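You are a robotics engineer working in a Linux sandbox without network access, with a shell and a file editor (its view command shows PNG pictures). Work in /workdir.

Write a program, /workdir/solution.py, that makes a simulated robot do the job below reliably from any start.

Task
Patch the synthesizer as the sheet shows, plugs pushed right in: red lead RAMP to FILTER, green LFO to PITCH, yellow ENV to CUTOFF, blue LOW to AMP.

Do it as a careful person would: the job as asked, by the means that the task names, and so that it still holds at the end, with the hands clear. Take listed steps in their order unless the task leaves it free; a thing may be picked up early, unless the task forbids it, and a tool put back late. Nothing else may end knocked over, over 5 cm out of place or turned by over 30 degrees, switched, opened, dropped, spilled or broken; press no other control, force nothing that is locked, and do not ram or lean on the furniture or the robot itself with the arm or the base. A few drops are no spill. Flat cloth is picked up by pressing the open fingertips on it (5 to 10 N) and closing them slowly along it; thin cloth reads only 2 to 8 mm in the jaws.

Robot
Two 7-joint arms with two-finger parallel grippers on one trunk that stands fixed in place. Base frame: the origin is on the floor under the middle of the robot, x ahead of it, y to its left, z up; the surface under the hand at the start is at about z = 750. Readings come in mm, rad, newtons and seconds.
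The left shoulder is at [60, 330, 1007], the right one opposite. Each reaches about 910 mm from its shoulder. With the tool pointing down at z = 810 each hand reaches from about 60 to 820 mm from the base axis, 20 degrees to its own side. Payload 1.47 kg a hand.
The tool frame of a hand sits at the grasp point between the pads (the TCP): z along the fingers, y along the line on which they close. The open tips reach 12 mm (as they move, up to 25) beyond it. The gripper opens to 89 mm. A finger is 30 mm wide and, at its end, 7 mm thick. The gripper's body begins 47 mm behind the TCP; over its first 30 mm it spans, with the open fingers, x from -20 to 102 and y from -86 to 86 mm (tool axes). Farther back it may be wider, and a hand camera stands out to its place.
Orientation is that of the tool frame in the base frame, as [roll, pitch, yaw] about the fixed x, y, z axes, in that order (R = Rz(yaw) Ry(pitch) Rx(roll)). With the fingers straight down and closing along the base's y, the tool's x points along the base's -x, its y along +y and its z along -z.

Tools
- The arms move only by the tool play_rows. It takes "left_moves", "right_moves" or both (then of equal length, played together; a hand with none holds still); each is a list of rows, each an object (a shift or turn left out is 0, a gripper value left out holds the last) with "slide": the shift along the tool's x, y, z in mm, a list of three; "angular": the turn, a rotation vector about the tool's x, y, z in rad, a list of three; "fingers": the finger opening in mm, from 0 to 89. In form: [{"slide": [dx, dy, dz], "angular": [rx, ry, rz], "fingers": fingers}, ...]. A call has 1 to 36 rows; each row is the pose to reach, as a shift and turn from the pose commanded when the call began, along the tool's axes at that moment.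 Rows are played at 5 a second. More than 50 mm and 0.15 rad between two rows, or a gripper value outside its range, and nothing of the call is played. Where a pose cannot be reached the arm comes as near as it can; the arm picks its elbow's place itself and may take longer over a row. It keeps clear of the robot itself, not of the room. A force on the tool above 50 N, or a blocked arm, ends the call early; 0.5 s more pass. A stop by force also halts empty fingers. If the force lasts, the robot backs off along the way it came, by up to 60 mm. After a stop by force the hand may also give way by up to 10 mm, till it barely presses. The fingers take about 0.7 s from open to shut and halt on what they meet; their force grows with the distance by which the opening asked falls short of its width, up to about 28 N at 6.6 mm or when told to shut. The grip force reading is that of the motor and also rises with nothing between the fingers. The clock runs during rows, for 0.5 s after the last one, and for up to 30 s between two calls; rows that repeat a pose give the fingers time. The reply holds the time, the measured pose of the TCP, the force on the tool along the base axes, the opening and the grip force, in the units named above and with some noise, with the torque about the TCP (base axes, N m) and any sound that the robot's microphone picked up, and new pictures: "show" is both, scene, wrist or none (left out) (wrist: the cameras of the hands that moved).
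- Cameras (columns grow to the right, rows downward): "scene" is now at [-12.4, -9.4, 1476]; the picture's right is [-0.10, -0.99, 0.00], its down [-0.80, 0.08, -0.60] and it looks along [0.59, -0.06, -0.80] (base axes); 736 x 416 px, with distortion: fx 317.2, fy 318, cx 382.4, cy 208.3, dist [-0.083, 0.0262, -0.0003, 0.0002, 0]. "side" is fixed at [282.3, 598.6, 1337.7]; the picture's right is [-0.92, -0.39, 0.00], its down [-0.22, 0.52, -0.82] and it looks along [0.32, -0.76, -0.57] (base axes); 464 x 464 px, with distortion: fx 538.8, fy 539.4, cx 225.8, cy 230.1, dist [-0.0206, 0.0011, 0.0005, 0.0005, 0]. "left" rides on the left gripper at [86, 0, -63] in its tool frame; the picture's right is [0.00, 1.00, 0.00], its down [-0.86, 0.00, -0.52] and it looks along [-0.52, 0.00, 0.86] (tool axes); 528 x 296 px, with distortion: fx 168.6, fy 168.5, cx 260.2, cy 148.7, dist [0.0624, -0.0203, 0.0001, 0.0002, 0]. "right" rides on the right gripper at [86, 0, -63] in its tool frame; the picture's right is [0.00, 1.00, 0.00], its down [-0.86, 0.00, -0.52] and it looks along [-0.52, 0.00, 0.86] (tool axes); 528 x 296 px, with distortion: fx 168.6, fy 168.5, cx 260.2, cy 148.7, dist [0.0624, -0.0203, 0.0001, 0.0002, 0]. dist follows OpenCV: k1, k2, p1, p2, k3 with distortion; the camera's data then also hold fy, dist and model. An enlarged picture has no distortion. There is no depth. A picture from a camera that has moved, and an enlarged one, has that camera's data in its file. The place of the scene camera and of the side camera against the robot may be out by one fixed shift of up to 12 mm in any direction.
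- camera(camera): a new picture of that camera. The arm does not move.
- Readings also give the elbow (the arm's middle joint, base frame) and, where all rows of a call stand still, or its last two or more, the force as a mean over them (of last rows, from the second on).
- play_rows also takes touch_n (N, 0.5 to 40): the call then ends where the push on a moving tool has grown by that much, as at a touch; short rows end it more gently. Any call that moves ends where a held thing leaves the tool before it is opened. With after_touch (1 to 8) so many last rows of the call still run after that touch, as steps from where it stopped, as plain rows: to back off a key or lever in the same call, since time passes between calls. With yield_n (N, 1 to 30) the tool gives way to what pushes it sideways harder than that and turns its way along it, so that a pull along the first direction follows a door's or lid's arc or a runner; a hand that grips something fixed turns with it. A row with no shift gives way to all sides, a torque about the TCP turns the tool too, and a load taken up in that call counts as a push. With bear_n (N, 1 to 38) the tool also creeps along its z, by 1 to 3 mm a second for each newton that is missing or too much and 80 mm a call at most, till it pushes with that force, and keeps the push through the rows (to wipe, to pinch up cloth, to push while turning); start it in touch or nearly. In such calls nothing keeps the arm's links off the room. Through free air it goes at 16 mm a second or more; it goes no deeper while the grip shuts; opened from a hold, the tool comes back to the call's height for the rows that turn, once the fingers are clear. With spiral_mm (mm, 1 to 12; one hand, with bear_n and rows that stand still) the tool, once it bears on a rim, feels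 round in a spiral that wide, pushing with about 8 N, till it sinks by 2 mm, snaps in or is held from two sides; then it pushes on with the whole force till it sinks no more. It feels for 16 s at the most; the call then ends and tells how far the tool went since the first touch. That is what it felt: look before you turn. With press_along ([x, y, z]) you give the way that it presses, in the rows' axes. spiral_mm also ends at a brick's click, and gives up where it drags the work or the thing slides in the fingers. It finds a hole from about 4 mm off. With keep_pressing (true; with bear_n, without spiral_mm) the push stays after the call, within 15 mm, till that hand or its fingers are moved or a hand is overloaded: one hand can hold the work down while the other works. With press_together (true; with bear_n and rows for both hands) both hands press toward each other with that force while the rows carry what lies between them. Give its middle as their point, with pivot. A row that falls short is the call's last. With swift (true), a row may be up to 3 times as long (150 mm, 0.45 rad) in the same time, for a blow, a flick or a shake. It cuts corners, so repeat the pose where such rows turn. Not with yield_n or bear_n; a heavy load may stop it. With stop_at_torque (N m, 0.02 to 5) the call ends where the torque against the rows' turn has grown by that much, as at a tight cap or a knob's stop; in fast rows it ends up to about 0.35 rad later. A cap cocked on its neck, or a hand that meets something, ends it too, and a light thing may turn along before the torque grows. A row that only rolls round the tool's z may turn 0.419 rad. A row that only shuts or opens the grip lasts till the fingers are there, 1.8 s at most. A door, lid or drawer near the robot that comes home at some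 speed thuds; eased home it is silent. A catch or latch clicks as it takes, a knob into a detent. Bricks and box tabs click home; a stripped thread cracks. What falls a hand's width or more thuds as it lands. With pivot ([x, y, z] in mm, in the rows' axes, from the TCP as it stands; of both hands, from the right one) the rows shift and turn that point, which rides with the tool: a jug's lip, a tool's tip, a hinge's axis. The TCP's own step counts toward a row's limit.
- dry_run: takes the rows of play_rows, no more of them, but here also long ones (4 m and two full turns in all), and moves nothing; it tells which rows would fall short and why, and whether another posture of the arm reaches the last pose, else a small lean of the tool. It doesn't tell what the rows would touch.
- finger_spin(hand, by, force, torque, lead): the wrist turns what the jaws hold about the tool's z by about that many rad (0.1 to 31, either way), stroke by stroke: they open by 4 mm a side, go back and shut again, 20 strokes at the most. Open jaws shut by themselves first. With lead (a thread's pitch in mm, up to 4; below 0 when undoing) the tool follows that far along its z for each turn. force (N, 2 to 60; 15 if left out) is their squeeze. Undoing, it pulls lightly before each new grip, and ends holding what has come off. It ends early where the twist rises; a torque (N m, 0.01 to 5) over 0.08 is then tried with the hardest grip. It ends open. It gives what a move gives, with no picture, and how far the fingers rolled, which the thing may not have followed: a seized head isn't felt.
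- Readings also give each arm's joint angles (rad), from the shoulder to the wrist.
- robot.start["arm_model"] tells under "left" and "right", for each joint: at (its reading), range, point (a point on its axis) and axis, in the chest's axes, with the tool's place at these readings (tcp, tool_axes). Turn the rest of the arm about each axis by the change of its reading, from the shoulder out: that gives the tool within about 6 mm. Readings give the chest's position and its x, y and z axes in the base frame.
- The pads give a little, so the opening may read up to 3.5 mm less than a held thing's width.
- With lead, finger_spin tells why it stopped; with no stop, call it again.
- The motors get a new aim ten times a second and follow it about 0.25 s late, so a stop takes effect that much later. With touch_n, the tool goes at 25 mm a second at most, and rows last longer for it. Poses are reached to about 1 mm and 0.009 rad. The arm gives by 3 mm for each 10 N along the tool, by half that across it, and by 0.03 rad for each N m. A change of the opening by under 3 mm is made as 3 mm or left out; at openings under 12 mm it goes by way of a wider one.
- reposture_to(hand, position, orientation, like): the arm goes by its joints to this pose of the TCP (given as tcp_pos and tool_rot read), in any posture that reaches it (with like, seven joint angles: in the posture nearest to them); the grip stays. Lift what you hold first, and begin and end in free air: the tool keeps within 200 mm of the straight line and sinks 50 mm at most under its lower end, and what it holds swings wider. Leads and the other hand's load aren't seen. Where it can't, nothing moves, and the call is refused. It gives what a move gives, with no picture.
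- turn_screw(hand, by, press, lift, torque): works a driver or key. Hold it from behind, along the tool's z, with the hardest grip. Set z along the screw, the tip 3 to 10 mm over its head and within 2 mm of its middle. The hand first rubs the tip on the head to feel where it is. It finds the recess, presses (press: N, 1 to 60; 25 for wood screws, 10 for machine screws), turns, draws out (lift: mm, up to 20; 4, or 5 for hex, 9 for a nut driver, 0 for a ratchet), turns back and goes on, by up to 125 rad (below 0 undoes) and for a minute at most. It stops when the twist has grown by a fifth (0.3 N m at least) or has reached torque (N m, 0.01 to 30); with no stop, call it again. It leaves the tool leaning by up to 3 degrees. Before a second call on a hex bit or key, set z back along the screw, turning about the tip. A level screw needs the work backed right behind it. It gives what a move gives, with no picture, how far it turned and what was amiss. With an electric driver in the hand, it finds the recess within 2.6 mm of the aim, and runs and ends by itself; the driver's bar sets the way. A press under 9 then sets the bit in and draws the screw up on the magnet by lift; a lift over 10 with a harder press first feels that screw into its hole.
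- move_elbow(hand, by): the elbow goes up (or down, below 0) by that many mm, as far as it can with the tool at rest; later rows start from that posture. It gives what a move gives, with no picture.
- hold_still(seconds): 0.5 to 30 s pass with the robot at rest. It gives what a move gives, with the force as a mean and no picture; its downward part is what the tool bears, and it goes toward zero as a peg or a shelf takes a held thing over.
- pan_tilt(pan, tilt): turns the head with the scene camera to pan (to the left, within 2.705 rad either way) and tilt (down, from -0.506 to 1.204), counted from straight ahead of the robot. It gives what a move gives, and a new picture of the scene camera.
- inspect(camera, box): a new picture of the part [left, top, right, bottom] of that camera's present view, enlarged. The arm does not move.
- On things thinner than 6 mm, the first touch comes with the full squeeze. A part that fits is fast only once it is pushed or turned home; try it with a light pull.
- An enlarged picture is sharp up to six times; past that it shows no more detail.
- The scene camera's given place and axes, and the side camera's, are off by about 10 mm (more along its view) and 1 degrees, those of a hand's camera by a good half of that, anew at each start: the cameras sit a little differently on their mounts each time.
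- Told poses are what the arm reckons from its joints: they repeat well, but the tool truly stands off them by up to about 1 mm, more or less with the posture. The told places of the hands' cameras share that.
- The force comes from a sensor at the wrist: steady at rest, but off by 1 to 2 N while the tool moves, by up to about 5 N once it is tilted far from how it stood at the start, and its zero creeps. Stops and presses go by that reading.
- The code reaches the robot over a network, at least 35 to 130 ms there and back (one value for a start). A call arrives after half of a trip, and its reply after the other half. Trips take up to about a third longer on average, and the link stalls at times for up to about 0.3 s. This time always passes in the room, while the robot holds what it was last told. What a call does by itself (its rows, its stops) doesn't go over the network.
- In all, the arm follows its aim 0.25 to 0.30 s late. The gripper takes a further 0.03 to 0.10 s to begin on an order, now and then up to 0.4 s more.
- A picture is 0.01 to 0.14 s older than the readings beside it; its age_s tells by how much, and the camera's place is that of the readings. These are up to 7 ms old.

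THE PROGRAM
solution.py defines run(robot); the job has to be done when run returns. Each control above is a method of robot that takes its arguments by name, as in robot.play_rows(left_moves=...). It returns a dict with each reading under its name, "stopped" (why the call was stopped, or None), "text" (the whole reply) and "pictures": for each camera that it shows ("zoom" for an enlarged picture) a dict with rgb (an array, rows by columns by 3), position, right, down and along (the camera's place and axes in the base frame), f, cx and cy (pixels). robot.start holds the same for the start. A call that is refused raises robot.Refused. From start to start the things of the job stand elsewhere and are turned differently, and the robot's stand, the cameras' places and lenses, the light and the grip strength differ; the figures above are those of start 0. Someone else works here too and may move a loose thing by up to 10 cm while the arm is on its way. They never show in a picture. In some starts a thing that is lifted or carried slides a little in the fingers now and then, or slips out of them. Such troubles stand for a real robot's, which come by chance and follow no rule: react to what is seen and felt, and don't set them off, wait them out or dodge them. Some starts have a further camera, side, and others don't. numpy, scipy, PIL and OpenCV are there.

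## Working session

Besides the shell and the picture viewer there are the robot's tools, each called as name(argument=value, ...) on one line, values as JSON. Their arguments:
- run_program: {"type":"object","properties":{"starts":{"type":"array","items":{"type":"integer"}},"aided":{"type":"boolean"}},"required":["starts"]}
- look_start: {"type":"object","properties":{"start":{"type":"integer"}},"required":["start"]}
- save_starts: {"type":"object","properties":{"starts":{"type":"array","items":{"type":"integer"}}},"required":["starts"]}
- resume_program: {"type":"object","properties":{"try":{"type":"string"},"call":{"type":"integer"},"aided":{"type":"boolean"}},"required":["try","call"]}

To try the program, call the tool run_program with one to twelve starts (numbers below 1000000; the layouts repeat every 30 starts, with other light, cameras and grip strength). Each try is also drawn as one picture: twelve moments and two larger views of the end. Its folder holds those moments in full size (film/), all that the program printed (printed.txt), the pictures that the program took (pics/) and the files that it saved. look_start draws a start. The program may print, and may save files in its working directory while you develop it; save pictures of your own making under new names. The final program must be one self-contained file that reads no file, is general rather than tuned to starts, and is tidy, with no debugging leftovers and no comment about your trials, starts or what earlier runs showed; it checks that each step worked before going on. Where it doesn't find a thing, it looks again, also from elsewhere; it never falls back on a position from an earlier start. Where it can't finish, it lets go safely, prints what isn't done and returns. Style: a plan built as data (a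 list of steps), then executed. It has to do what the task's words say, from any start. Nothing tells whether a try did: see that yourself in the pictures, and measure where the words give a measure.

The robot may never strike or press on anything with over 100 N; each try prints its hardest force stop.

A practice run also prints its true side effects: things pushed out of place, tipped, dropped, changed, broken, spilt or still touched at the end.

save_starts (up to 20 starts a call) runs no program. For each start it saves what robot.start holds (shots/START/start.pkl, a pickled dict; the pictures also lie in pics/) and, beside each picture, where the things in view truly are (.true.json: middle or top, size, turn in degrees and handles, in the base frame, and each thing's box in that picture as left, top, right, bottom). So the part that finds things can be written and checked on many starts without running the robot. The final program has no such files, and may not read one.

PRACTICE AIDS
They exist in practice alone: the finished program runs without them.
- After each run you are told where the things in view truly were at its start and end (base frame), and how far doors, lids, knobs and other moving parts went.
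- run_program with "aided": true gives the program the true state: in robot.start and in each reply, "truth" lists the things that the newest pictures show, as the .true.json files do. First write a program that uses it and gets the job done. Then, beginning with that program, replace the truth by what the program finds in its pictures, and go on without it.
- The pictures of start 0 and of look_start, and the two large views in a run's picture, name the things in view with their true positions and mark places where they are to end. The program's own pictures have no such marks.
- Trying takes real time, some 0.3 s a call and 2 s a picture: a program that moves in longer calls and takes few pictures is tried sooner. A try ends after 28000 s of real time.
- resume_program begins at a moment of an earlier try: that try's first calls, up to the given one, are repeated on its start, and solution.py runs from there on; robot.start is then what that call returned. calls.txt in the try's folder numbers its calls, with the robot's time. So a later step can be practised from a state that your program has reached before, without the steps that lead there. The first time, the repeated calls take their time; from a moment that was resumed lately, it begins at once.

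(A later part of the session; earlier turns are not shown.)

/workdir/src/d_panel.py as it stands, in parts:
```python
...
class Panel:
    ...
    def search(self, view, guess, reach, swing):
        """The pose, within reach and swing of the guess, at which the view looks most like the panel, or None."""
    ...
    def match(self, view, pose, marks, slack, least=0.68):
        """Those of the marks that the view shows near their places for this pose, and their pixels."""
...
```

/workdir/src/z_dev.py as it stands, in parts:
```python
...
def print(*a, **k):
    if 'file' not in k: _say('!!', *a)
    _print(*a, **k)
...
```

```bash
cd /workdir; python3 dev/mock.py $(seq 1 6) 8 $(seq 10 28) > tmp/mock.txt 2>&1; grep -c patched tmp/mock.txt; python3 - <<'E'
import re
o=''
for l in open('/workdir/tmp/mock.txt'):
    if l.startswith('=='): o+='\n'+l.split()[1]+':'
    elif '!!' in l:
        if 'patched' not in l: o+=' '+l.strip()[:120]
    else:
        m=re.match(r'\s+(\w+)\s+(\w) .*c([\d.]+)(.*)',l)
        if not m: o+=l; continue
        az=re.search(r'az (-?\d+)',l); o+=f" {m[2]}{az[1] if az else ''}"+('' if float(m[3])<7 else f'(c{float(m[3])-4:.0f})')+(' RELOC' if 'RELOC' in l else '')+(' SHORT' if 'SHORT' in l else '')
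print(o)
E
```

```text
22

1: l-98 l-82 l-98 l23 r97 r75 r98 r1052 no synth

3: l-82 r-23 l-82 l23 r97 r75 r97 r105
4: l-90 l-82 l-90 r22 SHORT r97 r75 r105 r97
5: l-75 l-45 l-75 l23 r97 r75 r90 r105
6: l-90 l-75 l-90 l23 r98(c3) r75 r98 r98
8: l-98 r-45 l-98 l22 r98 r75 r105 r105
10: l-90 r-22 l-90 l22 r98 r75 r105 r98
11: l-82 r-45 SHORT l-82 l22 r90(c4) r75 r98 r98
12: l-98 r-45 l-98 l23 r98 r75 r105 r105
13: l-98 r-45 l-97 l23 r98(c7) r75 r105 r105
14: l-90 l-82 l-90 l23 r90 r75 r90 r9815 no synth

16: l15 r-45 l-97 l22 r90(c4) r75 r82 r90
17: l-82 r-45 l-75 l22 r90 r75 r83 r83
18: l-90 l-82 l-82 l22 r-15 r75 r98 r105
19: l-90 r-45 l-90 l23 r97 r75 r105 r105
20: l-98 r-45 l-97 l22 r98 r75 r105 r105
21: l30 l-83 l-75 l22 r90 r75 r(c8) RELOC r90 r97
22: l-97 r-22 l-98 l23 r98 r75 r105 r98
23: l-90 r-45 l-82 l23 r90 r75 r90 r8224 no synth

25: l30 l-75 l-82 l22 r98(c3) r75 r98 r10526 no synth

27: l-98 r-60 l-97 l23 r82(c4) r75 r90 r98
28: l-90 r-45 l-90 l23 r90 r75 r82 r105
```

run_program(starts=[3,4,5,6,7,9,11,13,18,21,23,24], aided=true)

```text
start 3: the program ran to its end; ended at 842 s after 344 calls; force stops 0; side effects: none; picture: runs/022_start3/film.png
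truly, at the start (base frame, mm): red patch lead middle [575.0, 212.0, 753.0]; red plug middle [445.0, 235.0, 757.0], turned 89.0 degrees; red plug middle [445.0, 193.0, 757.0], turned 89.0 degrees; green patch lead middle [593.0, 127.0, 753.0]; green plug middle [475.0, 151.0, 757.0], turned 72.0 degrees; green plug middle [462.0, 111.0, 757.0], turned 72.0 degrees; yellow patch lead middle [563.0, -115.0, 753.0]; yellow plug middle [444.0, -172.0, 757.0], turned 124.0 degrees; yellow plug middle [467.0, -206.0, 757.0], turned 124.0 degrees; blue patch lead middle [596.0, -297.0, 753.0]; blue plug middle [469.0, -264.0, 757.0], turned 85.0 degrees; blue plug middle [465.0, -306.0, 757.0], turned 85.0 degrees; synthesizer tune knob middle [670.0, 54.0, 814.0], turned to 135.0 degrees (shut 0.0, open 270.0); synthesizer level knob middle [658.0, -113.0, 814.0], turned to 135.0 degrees (shut 0.0, open 270.0); synthesizer decay knob middle [662.0, -58.0, 814.0], turned to 135.0 degrees (shut 0.0, open 270.0); patch synthesizer middle [608.0, -25.0, 779.0], turned -94.0 degrees
truly, at the end (base frame, mm): red patch lead middle [631.0, -5.0, 847.0]; red plug middle [562.0, 24.0, 813.0], turned 3.0 degrees; red plug middle [613.0, 65.0, 813.0], turned 26.0 degrees; green patch lead middle [590.0, -4.0, 844.0]; green plug middle [606.0, -25.0, 813.0], turned -58.0 degrees; green plug middle [565.0, 69.0, 813.0], turned -2.0 degrees; yellow patch lead middle [632.0, -102.0, 847.0]; yellow plug middle [554.0, -66.0, 813.0], turned -170.0 degrees; yellow plug middle [603.0, -70.0, 813.0], turned -110.0 degrees; blue patch lead middle [625.0, -66.0, 873.0]; blue plug middle [551.0, -111.0, 813.0], turned -172.0 degrees; blue plug middle [599.0, -114.0, 813.0], turned -76.0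 degrees
truly, parts that move: synthesizer tune knob turns from 0 (shut) to 270 (open) degrees: 135 at the start, 135 to 135 on the way, 135 at the end; synthesizer level knob turns from 0 (shut) to 270 (open) degrees: 135 at the start, 135 to 135 on the way, 135 at the end; synthesizer decay knob turns from 0 (shut) to 270 (open) degrees: 135 at the start, 135 to 135 on the way, 135 at the end; synthesizer speed knob turns from 0 (shut) to 270 (open) degrees: 135 at the start, 135 to 135 on the way, 135 at the end
The synthesizer is patched.

start 4: the program ran to its end; ended at 1349 s after 593 calls; force stops 0; side effects: none; picture: runs/022_start4/film.png
truly, at the start (base frame, mm): red patch lead middle [608.0, 323.0, 753.0]; red plug middle [476.0, 315.0, 757.0], turned 103.0 degrees; red plug middle [486.0, 274.0, 757.0], turned 103.0 degrees; green patch lead middle [615.0, 201.0, 753.0]; green plug middle [486.0, 227.0, 757.0], turned 88.0 degrees; green plug middle [484.0, 185.0, 757.0], turned 88.0 degrees; yellow patch lead middle [661.0, -166.0, 753.0]; yellow plug middle [536.0, -146.0, 757.0], turned 88.0 degrees; yellow plug middle [534.0, -188.0, 757.0], turned 88.0 degrees; blue patch lead middle [520.0, -304.0, 753.0]; blue plug middle [410.0, -232.0, 757.0], turned 66.0 degrees; blue plug middle [393.0, -270.0, 757.0], turned 66.0 degrees; synthesizer level knob middle [595.0, -70.0, 814.0], turned to 135.0 degrees (shut 0.0, open 270.0); synthesizer decay knob middle [602.0, -14.0, 814.0], turned to 135.0 degrees (shut 0.0, open 270.0); patch synthesizer middle [549.0, 20.0, 779.0], turned -97.0 degrees; synthesizer speed knob middle [608.0, 41.0, 814.0], turned to 135.0 degrees (shut 0.0, open 270.0)
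truly, at the end (base frame, mm): red patch lead middle [584.0, 54.0, 855.0]; red plug middle [560.0, 109.0, 813.0], turned -97.0 degrees; red plug middle [506.0, 70.0, 813.0], turned -10.0 degrees; green patch lead middle [572.0, 37.0, 850.0]; green plug middle [512.0, 115.0, 813.0], turned -7.0 degrees; green plug middle [548.0, 19.0, 813.0], turned 148.0 degrees; yellow patch lead middle [545.0, -51.0, 837.0]; yellow plug middle [495.0, -20.0, 813.0], turned -179.0 degrees; yellow plug middle [543.0, -25.0, 813.0], turned -23.0 degrees; blue patch lead middle [540.0, -62.0, 845.0]; blue plug middle [489.0, -64.0, 813.0], turned -170.0 degrees; blue plug middle [537.0, -70.0, 813.0], turned -174.0 degrees
truly, parts that move: synthesizer level knob turns from 0 (shut) to 270 (open) degrees: 135 at the start, 135 to 135.1 on the way, 135.1 at the end; synthesizer decay knob turns from 0 (shut) to 270 (open) degrees: 135 at the start, 135 to 135.8 on the way, 135.8 at the end; synthesizer speed knob turns from 0 (shut) to 270 (open) degrees: 135 at the start, 135 to 135.1 on the way, 135.1 at the end; synthesizer tune knob turns from 0 (shut) to 270 (open) degrees: 135 at the start, 135 to 135 on the way, 135 at the end
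push a yellow plug into CUTOFF: the CUTOFF jack is not where it was
push a yellow plug into ENV: the yellow plug did not snap into ENV
push a yellow plug into ENV: the ENV jack is not where it was
push a blue plug into LOW: the blue plug did not snap into LOW
push a blue plug into LOW: the LOW jack is not where it was
push a blue plug into LOW: the blue plug did not snap into LOW
The synthesizer is patched.

start 5: the program ran to its end; ended at 644 s after 299 calls; force stops 0; side effects: none; picture: runs/022_start5/film.png
truly, at the start (base frame, mm): red patch lead middle [623.0, 289.0, 753.0]; red plug middle [494.0, 317.0, 757.0], turned 87.0 degrees; red plug middle [492.0, 275.0, 757.0], turned 87.0 degrees; green patch lead middle [610.0, 141.0, 753.0]; green plug middle [481.0, 117.0, 757.0], turned 110.0 degrees; green plug middle [495.0, 78.0, 757.0], turned 110.0 degrees; yellow patch lead middle [631.0, -130.0, 753.0]; yellow plug middle [502.0, -97.0, 757.0], turned 94.0 degrees; yellow plug middle [504.0, -139.0, 757.0], turned 94.0 degrees; blue patch lead middle [736.0, -340.0, 753.0]; blue plug middle [627.0, -267.0, 757.0], turned 66.0 degrees; blue plug middle [610.0, -305.0, 757.0], turned 66.0 degrees; synthesizer level knob middle [716.0, -71.0, 814.0], turned to 135.0 degrees (shut 0.0, open 270.0); patch synthesizer middle [672.0, 19.0, 779.0], turned -97.0 degrees; synthesizer tune knob middle [738.0, 95.0, 814.0], turned to 135.0 degrees (shut 0.0, open 270.0); synthesizer decay knob middle [724.0, -16.0, 814.0], turned to 135.0 degrees (shut 0.0, open 270.0)
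truly, at the end (base frame, mm): red patch lead middle [692.0, 30.0, 874.0]; red plug middle [629.0, 69.0, 813.0], turned 7.0 degrees; red plug middle [682.0, 108.0, 813.0], turned 53.0 degrees; green patch lead middle [718.0, 78.0, 867.0]; green plug middle [670.0, 18.0, 813.0], turned 25.0 degrees; green plug middle [635.0, 114.0, 813.0], turned 19.0 degrees; yellow patch lead middle [666.0, 40.0, 871.0]; yellow plug middle [662.0, -46.0, 831.0], turned 121.0 degrees; yellow plug middle [617.0, -20.0, 813.0], turned -173.0 degrees; blue patch lead middle [736.0, -340.0, 753.0]; blue plug middle [627.0, -267.0, 757.0], turned 66.0 degrees; blue plug middle [610.0, -305.0, 757.0], turned 66.0 degrees
truly, parts that move: synthesizer level knob turns from 0 (shut) to 270 (open) degrees: 135 at the start, 135 to 135 on the way, 135 at the end; synthesizer tune knob turns from 0 (shut) to 270 (open) degrees: 135 at the start, 135 to 135 on the way, 135 at the end; synthesizer decay knob turns from 0 (shut) to 270 (open) degrees: 135 at the start, 135 to 135 on the way, 135 at the end; synthesizer speed knob turns from 0 (shut) to 270 (open) degrees: 135 at the start, 135 to 135 on the way, 135 at the end
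push a yellow plug into ENV: the lead slipped out of the right hand
push a yellow plug into ENV: there is no room for the fingers round the yellow plug
push a yellow plug into ENV: there is no room for the fingers round the yellow plug
push a yellow plug into ENV: there is no way to take hold of the yellow lead
push a yellow plug into ENV: there is no way to take hold of the yellow lead
push a yellow plug into ENV: there is no way to take hold of the yellow lead
Not done: push a yellow plug into ENV; push a blue plug into AMP; push a blue plug into LOW

start 6: the program ran to its end; ended at 909 s after 391 calls; force stops 0; side effects: none; picture: runs/022_start6/film.png
truly, at the start (base frame, mm): red patch lead middle [593.0, 251.0, 753.0]; red plug middle [462.0, 240.0, 757.0], turned 104.0 degrees; red plug middle [473.0, 199.0, 757.0], turned 104.0 degrees; green patch lead middle [694.0, 230.0, 755.0]; green plug middle [561.0, 251.0, 757.0], turned 90.0 degrees; green plug middle [567.0, 207.0, 757.0], turned 88.0 degrees; yellow patch lead middle [758.0, -165.0, 760.0]; yellow plug middle [662.0, -151.0, 757.0], turned 77.0 degrees; yellow plug middle [652.0, -193.0, 757.0], turned 77.0 degrees; blue patch lead middle [669.0, -241.0, 753.0]; blue plug middle [539.0, -265.0, 757.0], turned 109.0 degrees; blue plug middle [553.0, -305.0, 757.0], turned 109.0 degrees; synthesizer level knob middle [662.0, -75.0, 814.0], turned to 135.0 degrees (shut 0.0, open 270.0); synthesizer decay knob middle [664.0, -19.0, 814.0], turned to 135.0 degrees (shut 0.0, open 270.0); patch synthesizer middle [608.0, 10.0, 779.0], turned -91.0 degrees; synthesizer speed knob middle [665.0, 37.0, 814.0], turned to 135.0 degrees (shut 0.0, open 270.0)
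truly, at the end (base frame, mm): red patch lead middle [637.0, 61.0, 907.0]; red plug middle [561.0, 56.0, 813.0], turned 0.0 degrees; red plug middle [610.0, 100.0, 813.0], turned 48.0 degrees; green patch lead middle [636.0, 46.0, 908.0]; green plug middle [608.0, 10.0, 813.0], turned -40.0 degrees; green plug middle [562.0, 101.0, 813.0], turned -135.0 degrees; yellow patch lead middle [571.0, 11.0, 870.0]; yellow plug middle [559.0, -34.0, 813.0], turned -179.0 degrees; yellow plug middle [607.0, -35.0, 813.0], turned -98.0 degrees; blue patch lead middle [576.0, -10.0, 888.0]; blue plug middle [558.0, -79.0, 813.0], turned -180.0 degrees; blue plug middle [606.0, -80.0, 813.0], turned -68.0 degrees
truly, parts that move: synthesizer level knob turns from 0 (shut) to 270 (open) degrees: 135 at the start, 135 to 135 on the way, 135 at the end; synthesizer decay knob turns from 0 (shut) to 270 (open) degrees: 135 at the start, 135 to 135 on the way, 135 at the end; synthesizer speed knob turns from 0 (shut) to 270 (open) degrees: 135 at the start, 135 to 135 on the way, 135 at the end; synthesizer tune knob turns from 0 (shut) to 270 (open) degrees: 135 at the start, 135 to 135 on the way, 135 at the end
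push a yellow plug into ENV: the yellow plug did not snap into ENV
The synthesizer is patched.

start 7: the program ran to its end; ended at 558 s after 243 calls; force stops 0; side effects: none; picture: runs/022_start7/film.png
truly, at the start (base frame, mm): red patch lead middle [505.0, 252.0, 753.0]; red plug middle [378.0, 215.0, 757.0], turned 115.0 degrees; red plug middle [396.0, 177.0, 757.0], turned 115.0 degrees; green patch lead middle [715.0, 144.0, 753.0]; green plug middle [590.0, 183.0, 757.0], turned 81.0 degrees; green plug middle [583.0, 142.0, 757.0], turned 81.0 degrees; yellow patch lead middle [516.0, -129.0, 753.0]; yellow plug middle [393.0, -83.0, 757.0], turned 79.0 degrees; yellow plug middle [384.0, -124.0, 757.0], turned 79.0 degrees; blue patch lead middle [548.0, -207.0, 753.0]; blue plug middle [417.0, -201.0, 757.0], turned 97.0 degrees; blue plug middle [421.0, -242.0, 757.0], turned 97.0 degrees; synthesizer tune knob middle [621.0, 63.0, 814.0], turned to 135.0 degrees (shut 0.0, open 270.0); synthesizer speed knob middle [624.0, 8.0, 814.0], turned to 135.0 degrees (shut 0.0, open 270.0); patch synthesizer middle [570.0, -23.0, 779.0], turned -87.0 degrees; synthesizer level knob middle [630.0, -104.0, 814.0], turned to 135.0 degrees (shut 0.0, open 270.0)
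truly, at the end (base frame, mm): red patch lead middle [382.0, 55.0, 757.0]; red plug middle [359.0, -65.0, 757.0], turned 16.0 degrees; red plug middle [309.0, -18.0, 759.0], turned -5.0 degrees; green patch lead middle [715.0, 144.0, 753.0]; green plug middle [590.0, 183.0, 757.0], turned 81.0 degrees; green plug middle [583.0, 142.0, 757.0], turned 81.0 degrees; yellow patch lead middle [516.0, -130.0, 753.0]; yellow plug middle [391.0, -102.0, 757.0], turned 93.0 degrees; yellow plug middle [384.0, -124.0, 757.0], turned 79.0 degrees; blue patch lead middle [548.0, -207.0, 753.0]; blue plug middle [417.0, -201.0, 757.0], turned 97.0 degrees; blue plug middle [421.0, -242.0, 757.0], turned 97.0 degrees
truly, parts that move: synthesizer tune knob turns from 0 (shut) to 270 (open) degrees: 135 at the start, 135 to 135 on the way, 135 at the end; synthesizer speed knob turns from 0 (shut) to 270 (open) degrees: 135 at the start, 135 to 135 on the way, 135 at the end; synthesizer level knob turns from 0 (shut) to 270 (open) degrees: 135 at the start, 135 to 135 on the way, 135 at the end; synthesizer decay knob turns from 0 (shut) to 270 (open) degrees: 135 at the start, 135 to 135 on the way, 135 at the end
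push a red plug into FILTER: the red plug did not snap into FILTER
push a red plug into FILTER: the lead slipped out of the left hand
push a red plug into FILTER: the FILTER jack is not where it was
push a red plug into FILTER: the FILTER jack is not where it was
push a red plug into FILTER: a finger came down on something beside the plug
Not done: push a red plug into FILTER; push a red plug into RAMP; push a green plug into PITCH; push a green plug into LFO; push a yellow plug into CUTOFF; push a yellow plug into ENV; push a blue plug into AMP; push a blue plug into LOW

start 9: the program ran to its end; ended at 930 s after 387 calls; force stops 1, the hardest at 50 N; side effects: none; picture: runs/022_start9/film.png
truly, at the start (base frame, mm): red patch lead middle [598.0, 424.0, 753.0]; red plug middle [471.0, 391.0, 757.0], turned 114.0 degrees; red plug middle [488.0, 352.0, 757.0], turned 114.0 degrees; green patch lead middle [593.0, 344.0, 753.0]; green plug middle [476.0, 285.0, 757.0], turned 126.0 degrees; green plug middle [501.0, 251.0, 757.0], turned 126.0 degrees; yellow patch lead middle [551.0, -27.0, 753.0]; yellow plug middle [422.0, -6.0, 757.0], turned 90.0 degrees; yellow plug middle [421.0, -48.0, 757.0], turned 90.0 degrees; blue patch lead middle [625.0, -139.0, 753.0]; blue plug middle [493.0, -136.0, 757.0], turned 98.0 degrees; blue plug middle [499.0, -178.0, 757.0], turned 98.0 degrees; synthesizer tune knob middle [656.0, 156.0, 814.0], turned to 135.0 degrees (shut 0.0, open 270.0); patch synthesizer middle [597.0, 75.0, 779.0], turned -93.0 degrees; synthesizer speed knob middle [654.0, 100.0, 814.0], turned to 135.0 degrees (shut 0.0, open 270.0); synthesizer decay knob middle [651.0, 44.0, 814.0], turned to 135.0 degrees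 (shut 0.0, open 270.0)
truly, at the end (base frame, mm): red patch lead middle [628.0, 106.0, 862.0]; red plug middle [599.0, 165.0, 813.0], turned -93.0 degrees; red plug middle [550.0, 123.0, 813.0], turned 10.0 degrees; green patch lead middle [603.0, 92.0, 850.0]; green plug middle [595.0, 75.0, 813.0], turned -36.0 degrees; green plug middle [551.0, 167.0, 813.0], turned 14.0 degrees; yellow patch lead middle [618.0, 52.0, 904.0]; yellow plug middle [594.0, 31.0, 813.0], turned 102.0 degrees; yellow plug middle [546.0, 33.0, 813.0], turned -171.0 degrees; blue patch lead middle [577.0, 55.0, 884.0]; blue plug middle [592.0, -14.0, 813.0], turned 111.0 degrees; blue plug middle [544.0, -12.0, 813.0], turned -168.0 degrees
truly, parts that move: synthesizer tune knob turns from 0 (shut) to 270 (open) degrees: 135 at the start, 135 to 135 on the way, 135 at the end; synthesizer speed knob turns from 0 (shut) to 270 (open) degrees: 135 at the start, 135 to 135.1 on the way, 135.1 at the end; synthesizer decay knob turns from 0 (shut) to 270 (open) degrees: 135 at the start, 135 to 135 on the way, 135 at the end; synthesizer level knob turns from 0 (shut) to 270 (open) degrees: 135 at the start, 135 to 135 on the way, 135 at the end
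push a green plug into LFO: the green plug did not snap into LFO
The synthesizer is patched.

start 11: the program ran to its end; ended at 675 s after 317 calls; force stops 0; side effects: none; picture: runs/022_start11/film.png
truly, at the start (base frame, mm): red patch lead middle [712.0, 278.0, 753.0]; red plug middle [582.0, 259.0, 757.0], turned 107.0 degrees; red plug middle [595.0, 219.0, 757.0], turned 107.0 degrees; green patch lead middle [799.0, 139.0, 753.0]; green plug middle [671.0, 171.0, 757.0], turned 85.0 degrees; green plug middle [668.0, 129.0, 757.0], turned 85.0 degrees; yellow patch lead middle [685.0, -209.0, 754.0]; yellow plug middle [555.0, -191.0, 757.0], turned 92.0 degrees; yellow plug middle [554.0, -221.0, 757.0], turned 88.0 degrees; blue patch lead middle [705.0, -251.0, 754.0]; blue plug middle [577.0, -280.0, 757.0], turned 108.0 degrees; blue plug middle [593.0, -319.0, 757.0], turned 113.0 degrees; synthesizer tune knob middle [687.0, 46.0, 814.0], turned to 135.0 degrees (shut 0.0, open 270.0); synthesizer level knob middle [678.0, -122.0, 814.0], turned to 135.0 degrees (shut 0.0, open 270.0); synthesizer speed knob middle [684.0, -10.0, 814.0], turned to 135.0 degrees (shut 0.0, open 270.0); patch synthesizer middle [626.0, -35.0, 779.0], turned -93.0 degrees
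truly, at the end (base frame, mm): red patch lead middle [659.0, -8.0, 868.0]; red plug middle [631.0, 55.0, 813.0], turned -86.0 degrees; red plug middle [581.0, 13.0, 813.0], turned 8.0 degrees; green patch lead middle [665.0, 19.0, 901.0]; green plug middle [583.0, 58.0, 813.0], turned 13.0 degrees; green plug middle [626.0, -35.0, 813.0], turned 146.0 degrees; yellow patch lead middle [613.0, -10.0, 884.0]; yellow plug middle [624.0, -80.0, 813.0], turned 96.0 degrees; yellow plug middle [576.0, -77.0, 813.0], turned 167.0 degrees; blue patch lead middle [603.0, -56.0, 890.0]; blue plug middle [621.0, -125.0, 813.0], turned 118.0 degrees; blue plug middle [573.0, -122.0, 813.0], turned -124.0 degrees
truly, parts that move: synthesizer tune knob turns from 0 (shut) to 270 (open) degrees: 135 at the start, 135 to 135 on the way, 135 at the end; synthesizer level knob turns from 0 (shut) to 270 (open) degrees: 135 at the start, 135 to 135 on the way, 135 at the end; synthesizer speed knob turns from 0 (shut) to 270 (open) degrees: 135 at the start, 135 to 135 on the way, 135 at the end; synthesizer decay knob turns from 0 (shut) to 270 (open) degrees: 135 at the start, 135 to 135 on the way, 135 at the end
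The synthesizer is patched.

start 13: the program ran to its end; ended at 890 s after 440 calls; force stops 0; side effects: none; picture: runs/022_start13/film.png
truly, at the start (base frame, mm): red patch lead middle [699.0, 147.0, 753.0]; red plug middle [591.0, 222.0, 757.0], turned 65.0 degrees; red plug middle [573.0, 184.0, 757.0], turned 65.0 degrees; green patch lead middle [539.0, 77.0, 762.0]; green plug middle [425.0, 126.0, 757.0], turned 72.0 degrees; green plug middle [411.0, 84.0, 757.0], turned 72.0 degrees; yellow patch lead middle [701.0, -260.0, 753.0]; yellow plug middle [587.0, -247.0, 757.0], turned 102.0 degrees; yellow plug middle [595.0, -288.0, 757.0], turned 102.0 degrees; blue patch lead middle [621.0, -320.0, 753.0]; blue plug middle [492.0, -317.0, 757.0], turned 126.0 degrees; blue plug middle [517.0, -351.0, 757.0], turned 126.0 degrees; synthesizer level knob middle [563.0, -163.0, 814.0], turned to 135.0 degrees (shut 0.0, open 270.0); synthesizer tune knob middle [555.0, 5.0, 814.0], turned to 135.0 degrees (shut 0.0, open 270.0); synthesizer decay knob middle [560.0, -107.0, 814.0], turned to 135.0 degrees (shut 0.0, open 270.0); patch synthesizer middle [503.0, -82.0, 779.0], turned -87.0 degrees
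truly, at the end (base frame, mm): red patch lead middle [487.0, -79.0, 834.0]; red plug middle [496.0, 9.0, 813.0], turned -69.0 degrees; red plug middle [451.0, -39.0, 813.0], turned -3.0 degrees; green patch lead middle [488.0, 4.0, 831.0]; green plug middle [501.0, -81.0, 813.0], turned 142.0 degrees; green plug middle [355.0, 5.0, 772.0], turned -6.0 degrees; yellow patch lead middle [466.0, -70.0, 851.0]; yellow plug middle [456.0, -129.0, 813.0], turned -161.0 degrees; yellow plug middle [504.0, -126.0, 813.0], turned -128.0 degrees; blue patch lead middle [482.0, -108.0, 881.0]; blue plug middle [459.0, -174.0, 813.0], turned -163.0 degrees; blue plug middle [507.0, -171.0, 813.0], turned 30.0 degrees; synthesizer level knob middle [562.0, -162.0, 814.0], turned to 135.0 degrees (shut 0.0, open 270.0)
truly, parts that move: synthesizer level knob turns from 0 (shut) to 270 (open) degrees: 135 at the start, 135 to 135 on the way, 135 at the end; synthesizer tune knob turns from 0 (shut) to 270 (open) degrees: 135 at the start, 135 to 135 on the way, 135 at the end; synthesizer decay knob turns from 0 (shut) to 270 (open) degrees: 135 at the start, 135 to 135 on the way, 135 at the end; synthesizer speed knob turns from 0 (shut) to 270 (open) degrees: 135 at the start, 135 to 135 on the way, 135 at the end
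push a green plug into LFO: the hand's camera does not show the plug where it was seen
push a green plug into LFO: the hand's camera does not show the plug where it was seen
push a green plug into LFO: the hand's camera does not show the plug where it was seen
push a green plug into LFO: the hand's camera does not show the plug where it was seen
push a yellow plug into ENV: the hand's camera does not show the plug where it was seen
The synthesizer is patched.

start 18: the program ran to its end; ended at 791 s after 393 calls; force stops 0; side effects: none; picture: runs/022_start18/film.png
truly, at the start (base frame, mm): red patch lead middle [569.0, 178.0, 753.0]; red plug middle [458.0, 250.0, 757.0], turned 66.0 degrees; red plug middle [441.0, 212.0, 757.0], turned 66.0 degrees; green patch lead middle [553.0, 179.0, 756.0]; green plug middle [466.0, 153.0, 757.0], turned 70.0 degrees; green plug middle [452.0, 113.0, 757.0], turned 70.0 degrees; yellow patch lead middle [767.0, -136.0, 773.0]; yellow plug middle [678.0, -155.0, 757.0], turned 103.0 degrees; yellow plug middle [687.0, -195.0, 757.0], turned 103.0 degrees; blue patch lead middle [735.0, -262.0, 753.0]; blue plug middle [612.0, -276.0, 757.0], turned 102.0 degrees; blue plug middle [621.0, -317.0, 757.0], turned 102.0 degrees; synthesizer tune knob middle [666.0, 96.0, 814.0], turned to 135.0 degrees (shut 0.0, open 270.0); synthesizer level knob middle [661.0, -72.0, 814.0], turned to 135.0 degrees (shut 0.0, open 270.0); patch synthesizer middle [608.0, 13.0, 779.0], turned -92.0 degrees; synthesizer speed knob middle [665.0, 40.0, 814.0], turned to 135.0 degrees (shut 0.0, open 270.0)
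truly, at the end (base frame, mm): red patch lead middle [643.0, 50.0, 855.0]; red plug middle [559.0, 59.0, 813.0], turned 7.0 degrees; red plug middle [608.0, 102.0, 813.0], turned -34.0 degrees; green patch lead middle [539.0, 41.0, 843.0]; green plug middle [560.0, 104.0, 813.0], turned 13.0 degrees; green plug middle [439.0, -22.0, 757.0], turned 2.0 degrees; yellow patch lead middle [767.0, -136.0, 773.0]; yellow plug middle [678.0, -155.0, 757.0], turned 103.0 degrees; yellow plug middle [687.0, -195.0, 757.0], turned 103.0 degrees; blue patch lead middle [735.0, -262.0, 753.0]; blue plug middle [612.0, -276.0, 757.0], turned 102.0 degrees; blue plug middle [621.0, -317.0, 757.0], turned 102.0 degrees
truly, parts that move: synthesizer tune knob turns from 0 (shut) to 270 (open) degrees: 135 at the start, 135 to 135 on the way, 135 at the end; synthesizer level knob turns from 0 (shut) to 270 (open) degrees: 135 at the start, 135 to 135 on the way, 135 at the end; synthesizer speed knob turns from 0 (shut) to 270 (open) degrees: 135 at the start, 135 to 135 on the way, 135 at the end; synthesizer decay knob turns from 0 (shut) to 270 (open) degrees: 135 at the start, 135 to 135 on the way, 135 at the end
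push a red plug into RAMP: the RAMP jack is not where it was
push a green plug into LFO: the LFO jack is not where it was
push a green plug into LFO: the LFO jack is not where it was
push a green plug into LFO: the LFO jack is not where it was
push a green plug into LFO: the LFO jack is not where it was
push a green plug into LFO: the LFO jack is not where it was
push a green plug into LFO: the LFO jack is not where it was
Not done: push a green plug into LFO; push a yellow plug into CUTOFF; push a yellow plug into ENV; push a blue plug into AMP; push a blue plug into LOW

start 21: the program ran to its end; ended at 933 s after 447 calls; force stops 0; side effects: none; picture: runs/022_start21/film.png
truly, at the start (base frame, mm): red patch lead middle [810.0, 238.0, 753.0]; red plug middle [699.0, 308.0, 757.0], turned 67.0 degrees; red plug middle [682.0, 270.0, 757.0], turned 67.0 degrees; green patch lead middle [619.0, 233.0, 753.0]; green plug middle [498.0, 209.0, 757.0], turned 111.0 degrees; green plug middle [514.0, 171.0, 757.0], turned 111.0 degrees; yellow patch lead middle [634.0, -160.0, 753.0]; yellow plug middle [511.0, -114.0, 757.0], turned 79.0 degrees; yellow plug middle [503.0, -155.0, 757.0], turned 79.0 degrees; blue patch lead middle [812.0, -193.0, 756.0]; blue plug middle [740.0, -209.0, 757.0], turned 97.0 degrees; blue plug middle [746.0, -251.0, 757.0], turned 97.0 degrees; synthesizer tune knob middle [708.0, 104.0, 814.0], turned to 135.0 degrees (shut 0.0, open 270.0); patch synthesizer middle [652.0, 20.0, 779.0], turned -90.0 degrees; synthesizer speed knob middle [708.0, 48.0, 814.0], turned to 135.0 degrees (shut 0.0, open 270.0); synthesizer decay knob middle [708.0, -8.0, 814.0], turned to 135.0 degrees (shut 0.0, open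 270.0)
truly, at the end (base frame, mm): red patch lead middle [676.0, 44.0, 858.0]; red plug middle [652.0, 110.0, 813.0], turned -75.0 degrees; red plug middle [604.0, 65.0, 813.0], turned 134.0 degrees; green patch lead middle [698.0, 68.0, 886.0]; green plug middle [604.0, 110.0, 813.0], turned 14.0 degrees; green plug middle [652.0, 20.0, 813.0], turned 117.0 degrees; yellow patch lead middle [686.0, 3.0, 893.0]; yellow plug middle [652.0, -25.0, 813.0], turned 102.0 degrees; yellow plug middle [604.0, -25.0, 813.0], turned -177.0 degrees; blue patch lead middle [550.0, -56.0, 865.0]; blue plug middle [554.0, -39.0, 785.0], turned 153.0 degrees; blue plug middle [604.0, -70.0, 813.0], turned -160.0 degrees
truly, parts that move: synthesizer tune knob turns from 0 (shut) to 270 (open) degrees: 135 at the start, 135 to 135 on the way, 135 at the end; synthesizer speed knob turns from 0 (shut) to 270 (open) degrees: 135 at the start, 135 to 135 on the way, 135 at the end; synthesizer decay knob turns from 0 (shut) to 270 (open) degrees: 135 at the start, 135 to 135 on the way, 135 at the end; synthesizer level knob turns from 0 (shut) to 270 (open) degrees: 135 at the start, 135 to 135 on the way, 135 at the end
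push a red plug into FILTER: the FILTER jack is not where it was
push a red plug into FILTER: the red plug did not snap into FILTER
push a blue plug into LOW: there is no way to take hold of the blue lead
push a blue plug into LOW: there is no way to take hold of the blue lead
push a blue plug into LOW: there is no way to take hold of the blue lead
push a blue plug into LOW: there is no way to take hold of the blue lead
push a blue plug into LOW: there is no way to take hold of the blue lead
push a blue plug into LOW: there is no way to take hold of the blue lead
Not done: push a blue plug into LOW

start 23: the program ran to its end; ended at 914 s after 384 calls; force stops 0; side effects: none; picture: runs/022_start23/film.png
truly, at the start (base frame, mm): red patch lead middle [786.0, 112.0, 753.0]; red plug middle [667.0, 168.0, 757.0], turned 74.0 degrees; red plug middle [656.0, 128.0, 757.0], turned 74.0 degrees; green patch lead middle [589.0, 16.0, 753.0]; green plug middle [471.0, 52.0, 757.0], turned 69.0 degrees; green plug middle [456.0, 13.0, 757.0], turned 69.0 degrees; yellow patch lead middle [579.0, -246.0, 753.0]; yellow plug middle [450.0, -220.0, 758.0], turned 87.0 degrees; yellow plug middle [448.0, -261.0, 757.0], turned 87.0 degrees; blue patch lead middle [750.0, -390.0, 753.0]; blue plug middle [647.0, -422.0, 757.0], turned 103.0 degrees; blue plug middle [657.0, -462.0, 757.0], turned 103.0 degrees; synthesizer level knob middle [671.0, -221.0, 814.0], turned to 135.0 degrees (shut 0.0, open 270.0); patch synthesizer middle [618.0, -135.0, 779.0], turned -92.0 degrees; synthesizer decay knob middle [673.0, -165.0, 814.0], turned to 135.0 degrees (shut 0.0, open 270.0); synthesizer speed knob middle [675.0, -109.0, 814.0], turned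 to 135.0 degrees (shut 0.0, open 270.0)
truly, at the end (base frame, mm): red patch lead middle [618.0, -108.0, 843.0]; red plug middle [561.0, -67.0, 813.0], turned 6.0 degrees; red plug middle [616.0, -32.0, 813.0], turned 52.0 degrees; green patch lead middle [644.0, -91.0, 856.0]; green plug middle [599.0, -120.0, 813.0], turned -53.0 degrees; green plug middle [569.0, -23.0, 813.0], turned -1.0 degrees; yellow patch lead middle [587.0, -139.0, 858.0]; yellow plug middle [590.0, -164.0, 813.0], turned 137.0 degrees; yellow plug middle [543.0, -155.0, 813.0], turned 59.0 degrees; blue patch lead middle [564.0, -161.0, 881.0]; blue plug middle [534.0, -199.0, 813.0], turned -175.0 degrees; blue plug middle [581.0, -209.0, 813.0], turned -112.0 degrees
truly, parts that move: synthesizer level knob turns from 0 (shut) to 270 (open) degrees: 135 at the start, 135 to 135 on the way, 135 at the end; synthesizer decay knob turns from 0 (shut) to 270 (open) degrees: 135 at the start, 135 to 135 on the way, 135 at the end; synthesizer speed knob turns from 0 (shut) to 270 (open) degrees: 135 at the start, 135 to 135 on the way, 135 at the end; synthesizer tune knob turns from 0 (shut) to 270 (open) degrees: 135 at the start, 135 to 135 on the way, 135 at the end
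push a yellow plug into CUTOFF: the CUTOFF jack is not where it was
The synthesizer is patched.

start 24: the program ran to its end; ended at 311 s after 166 calls; force stops 0; side effects: none; picture: runs/022_start24/film.png
truly, at the start (base frame, mm): red patch lead middle [725.0, 110.0, 753.0]; red plug middle [604.0, 162.0, 757.0], turned 76.0 degrees; red plug middle [594.0, 121.0, 757.0], turned 76.0 degrees; green patch lead middle [527.0, -102.0, 753.0]; green plug middle [403.0, -58.0, 757.0], turned 79.0 degrees; green plug middle [395.0, -99.0, 757.0], turned 79.0 degrees; yellow patch lead middle [549.0, -256.0, 753.0]; yellow plug middle [420.0, -282.0, 757.0], turned 110.0 degrees; yellow plug middle [435.0, -321.0, 757.0], turned 110.0 degrees; blue patch lead middle [705.0, -398.0, 753.0]; blue plug middle [590.0, -372.0, 757.0], turned 86.0 degrees; blue plug middle [587.0, -413.0, 757.0], turned 86.0 degrees; synthesizer tune knob middle [642.0, -36.0, 814.0], turned to 135.0 degrees (shut 0.0, open 270.0); synthesizer level knob middle [646.0, -204.0, 814.0], turned to 135.0 degrees (shut 0.0, open 270.0); synthesizer speed knob middle [643.0, -92.0, 814.0], turned to 135.0 degrees (shut 0.0, open 270.0); synthesizer decay knob middle [645.0, -148.0, 814.0], turned to 135.0 degrees (shut 0.0, open 270.0)
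truly, at the end (base frame, mm): red patch lead middle [563.0, 12.0, 809.0]; red plug middle [454.0, 127.0, 759.0], turned -96.0 degrees; red plug middle [539.0, -78.0, 813.0], turned 1.0 degrees; green patch lead middle [527.0, -100.0, 753.0]; green plug middle [403.0, -58.0, 757.0], turned 79.0 degrees; green plug middle [404.0, -73.0, 757.0], turned 63.0 degrees; yellow patch lead middle [550.0, -256.0, 753.0]; yellow plug middle [421.0, -282.0, 757.0], turned 108.0 degrees; yellow plug middle [435.0, -321.0, 757.0], turned 110.0 degrees; blue patch lead middle [705.0, -398.0, 753.0]; blue plug middle [590.0, -372.0, 757.0], turned 86.0 degrees; blue plug middle [587.0, -413.0, 757.0], turned 86.0 degrees
truly, parts that move: synthesizer tune knob turns from 0 (shut) to 270 (open) degrees: 135 at the start, 135 to 135 on the way, 135 at the end; synthesizer level knob turns from 0 (shut) to 270 (open) degrees: 135 at the start, 135 to 135 on the way, 135 at the end; synthesizer speed knob turns from 0 (shut) to 270 (open) degrees: 135 at the start, 135 to 135 on the way, 135 at the end; synthesizer decay knob turns from 0 (shut) to 270 (open) degrees: 135 at the start, 135 to 135 on the way, 135 at the end
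push a red plug into RAMP: the fingers missed the cord
push a red plug into RAMP: there is no way to take hold of the red lead
push a red plug into RAMP: there is no way to take hold of the red lead
push a red plug into RAMP: there is no way to take hold of the red lead
push a red plug into RAMP: the RAMP jack is not where it was
Not done: push a red plug into RAMP; push a green plug into PITCH; push a green plug into LFO; push a yellow plug into CUTOFF; push a yellow plug into ENV; push a blue plug into AMP; push a blue plug into LOW
```

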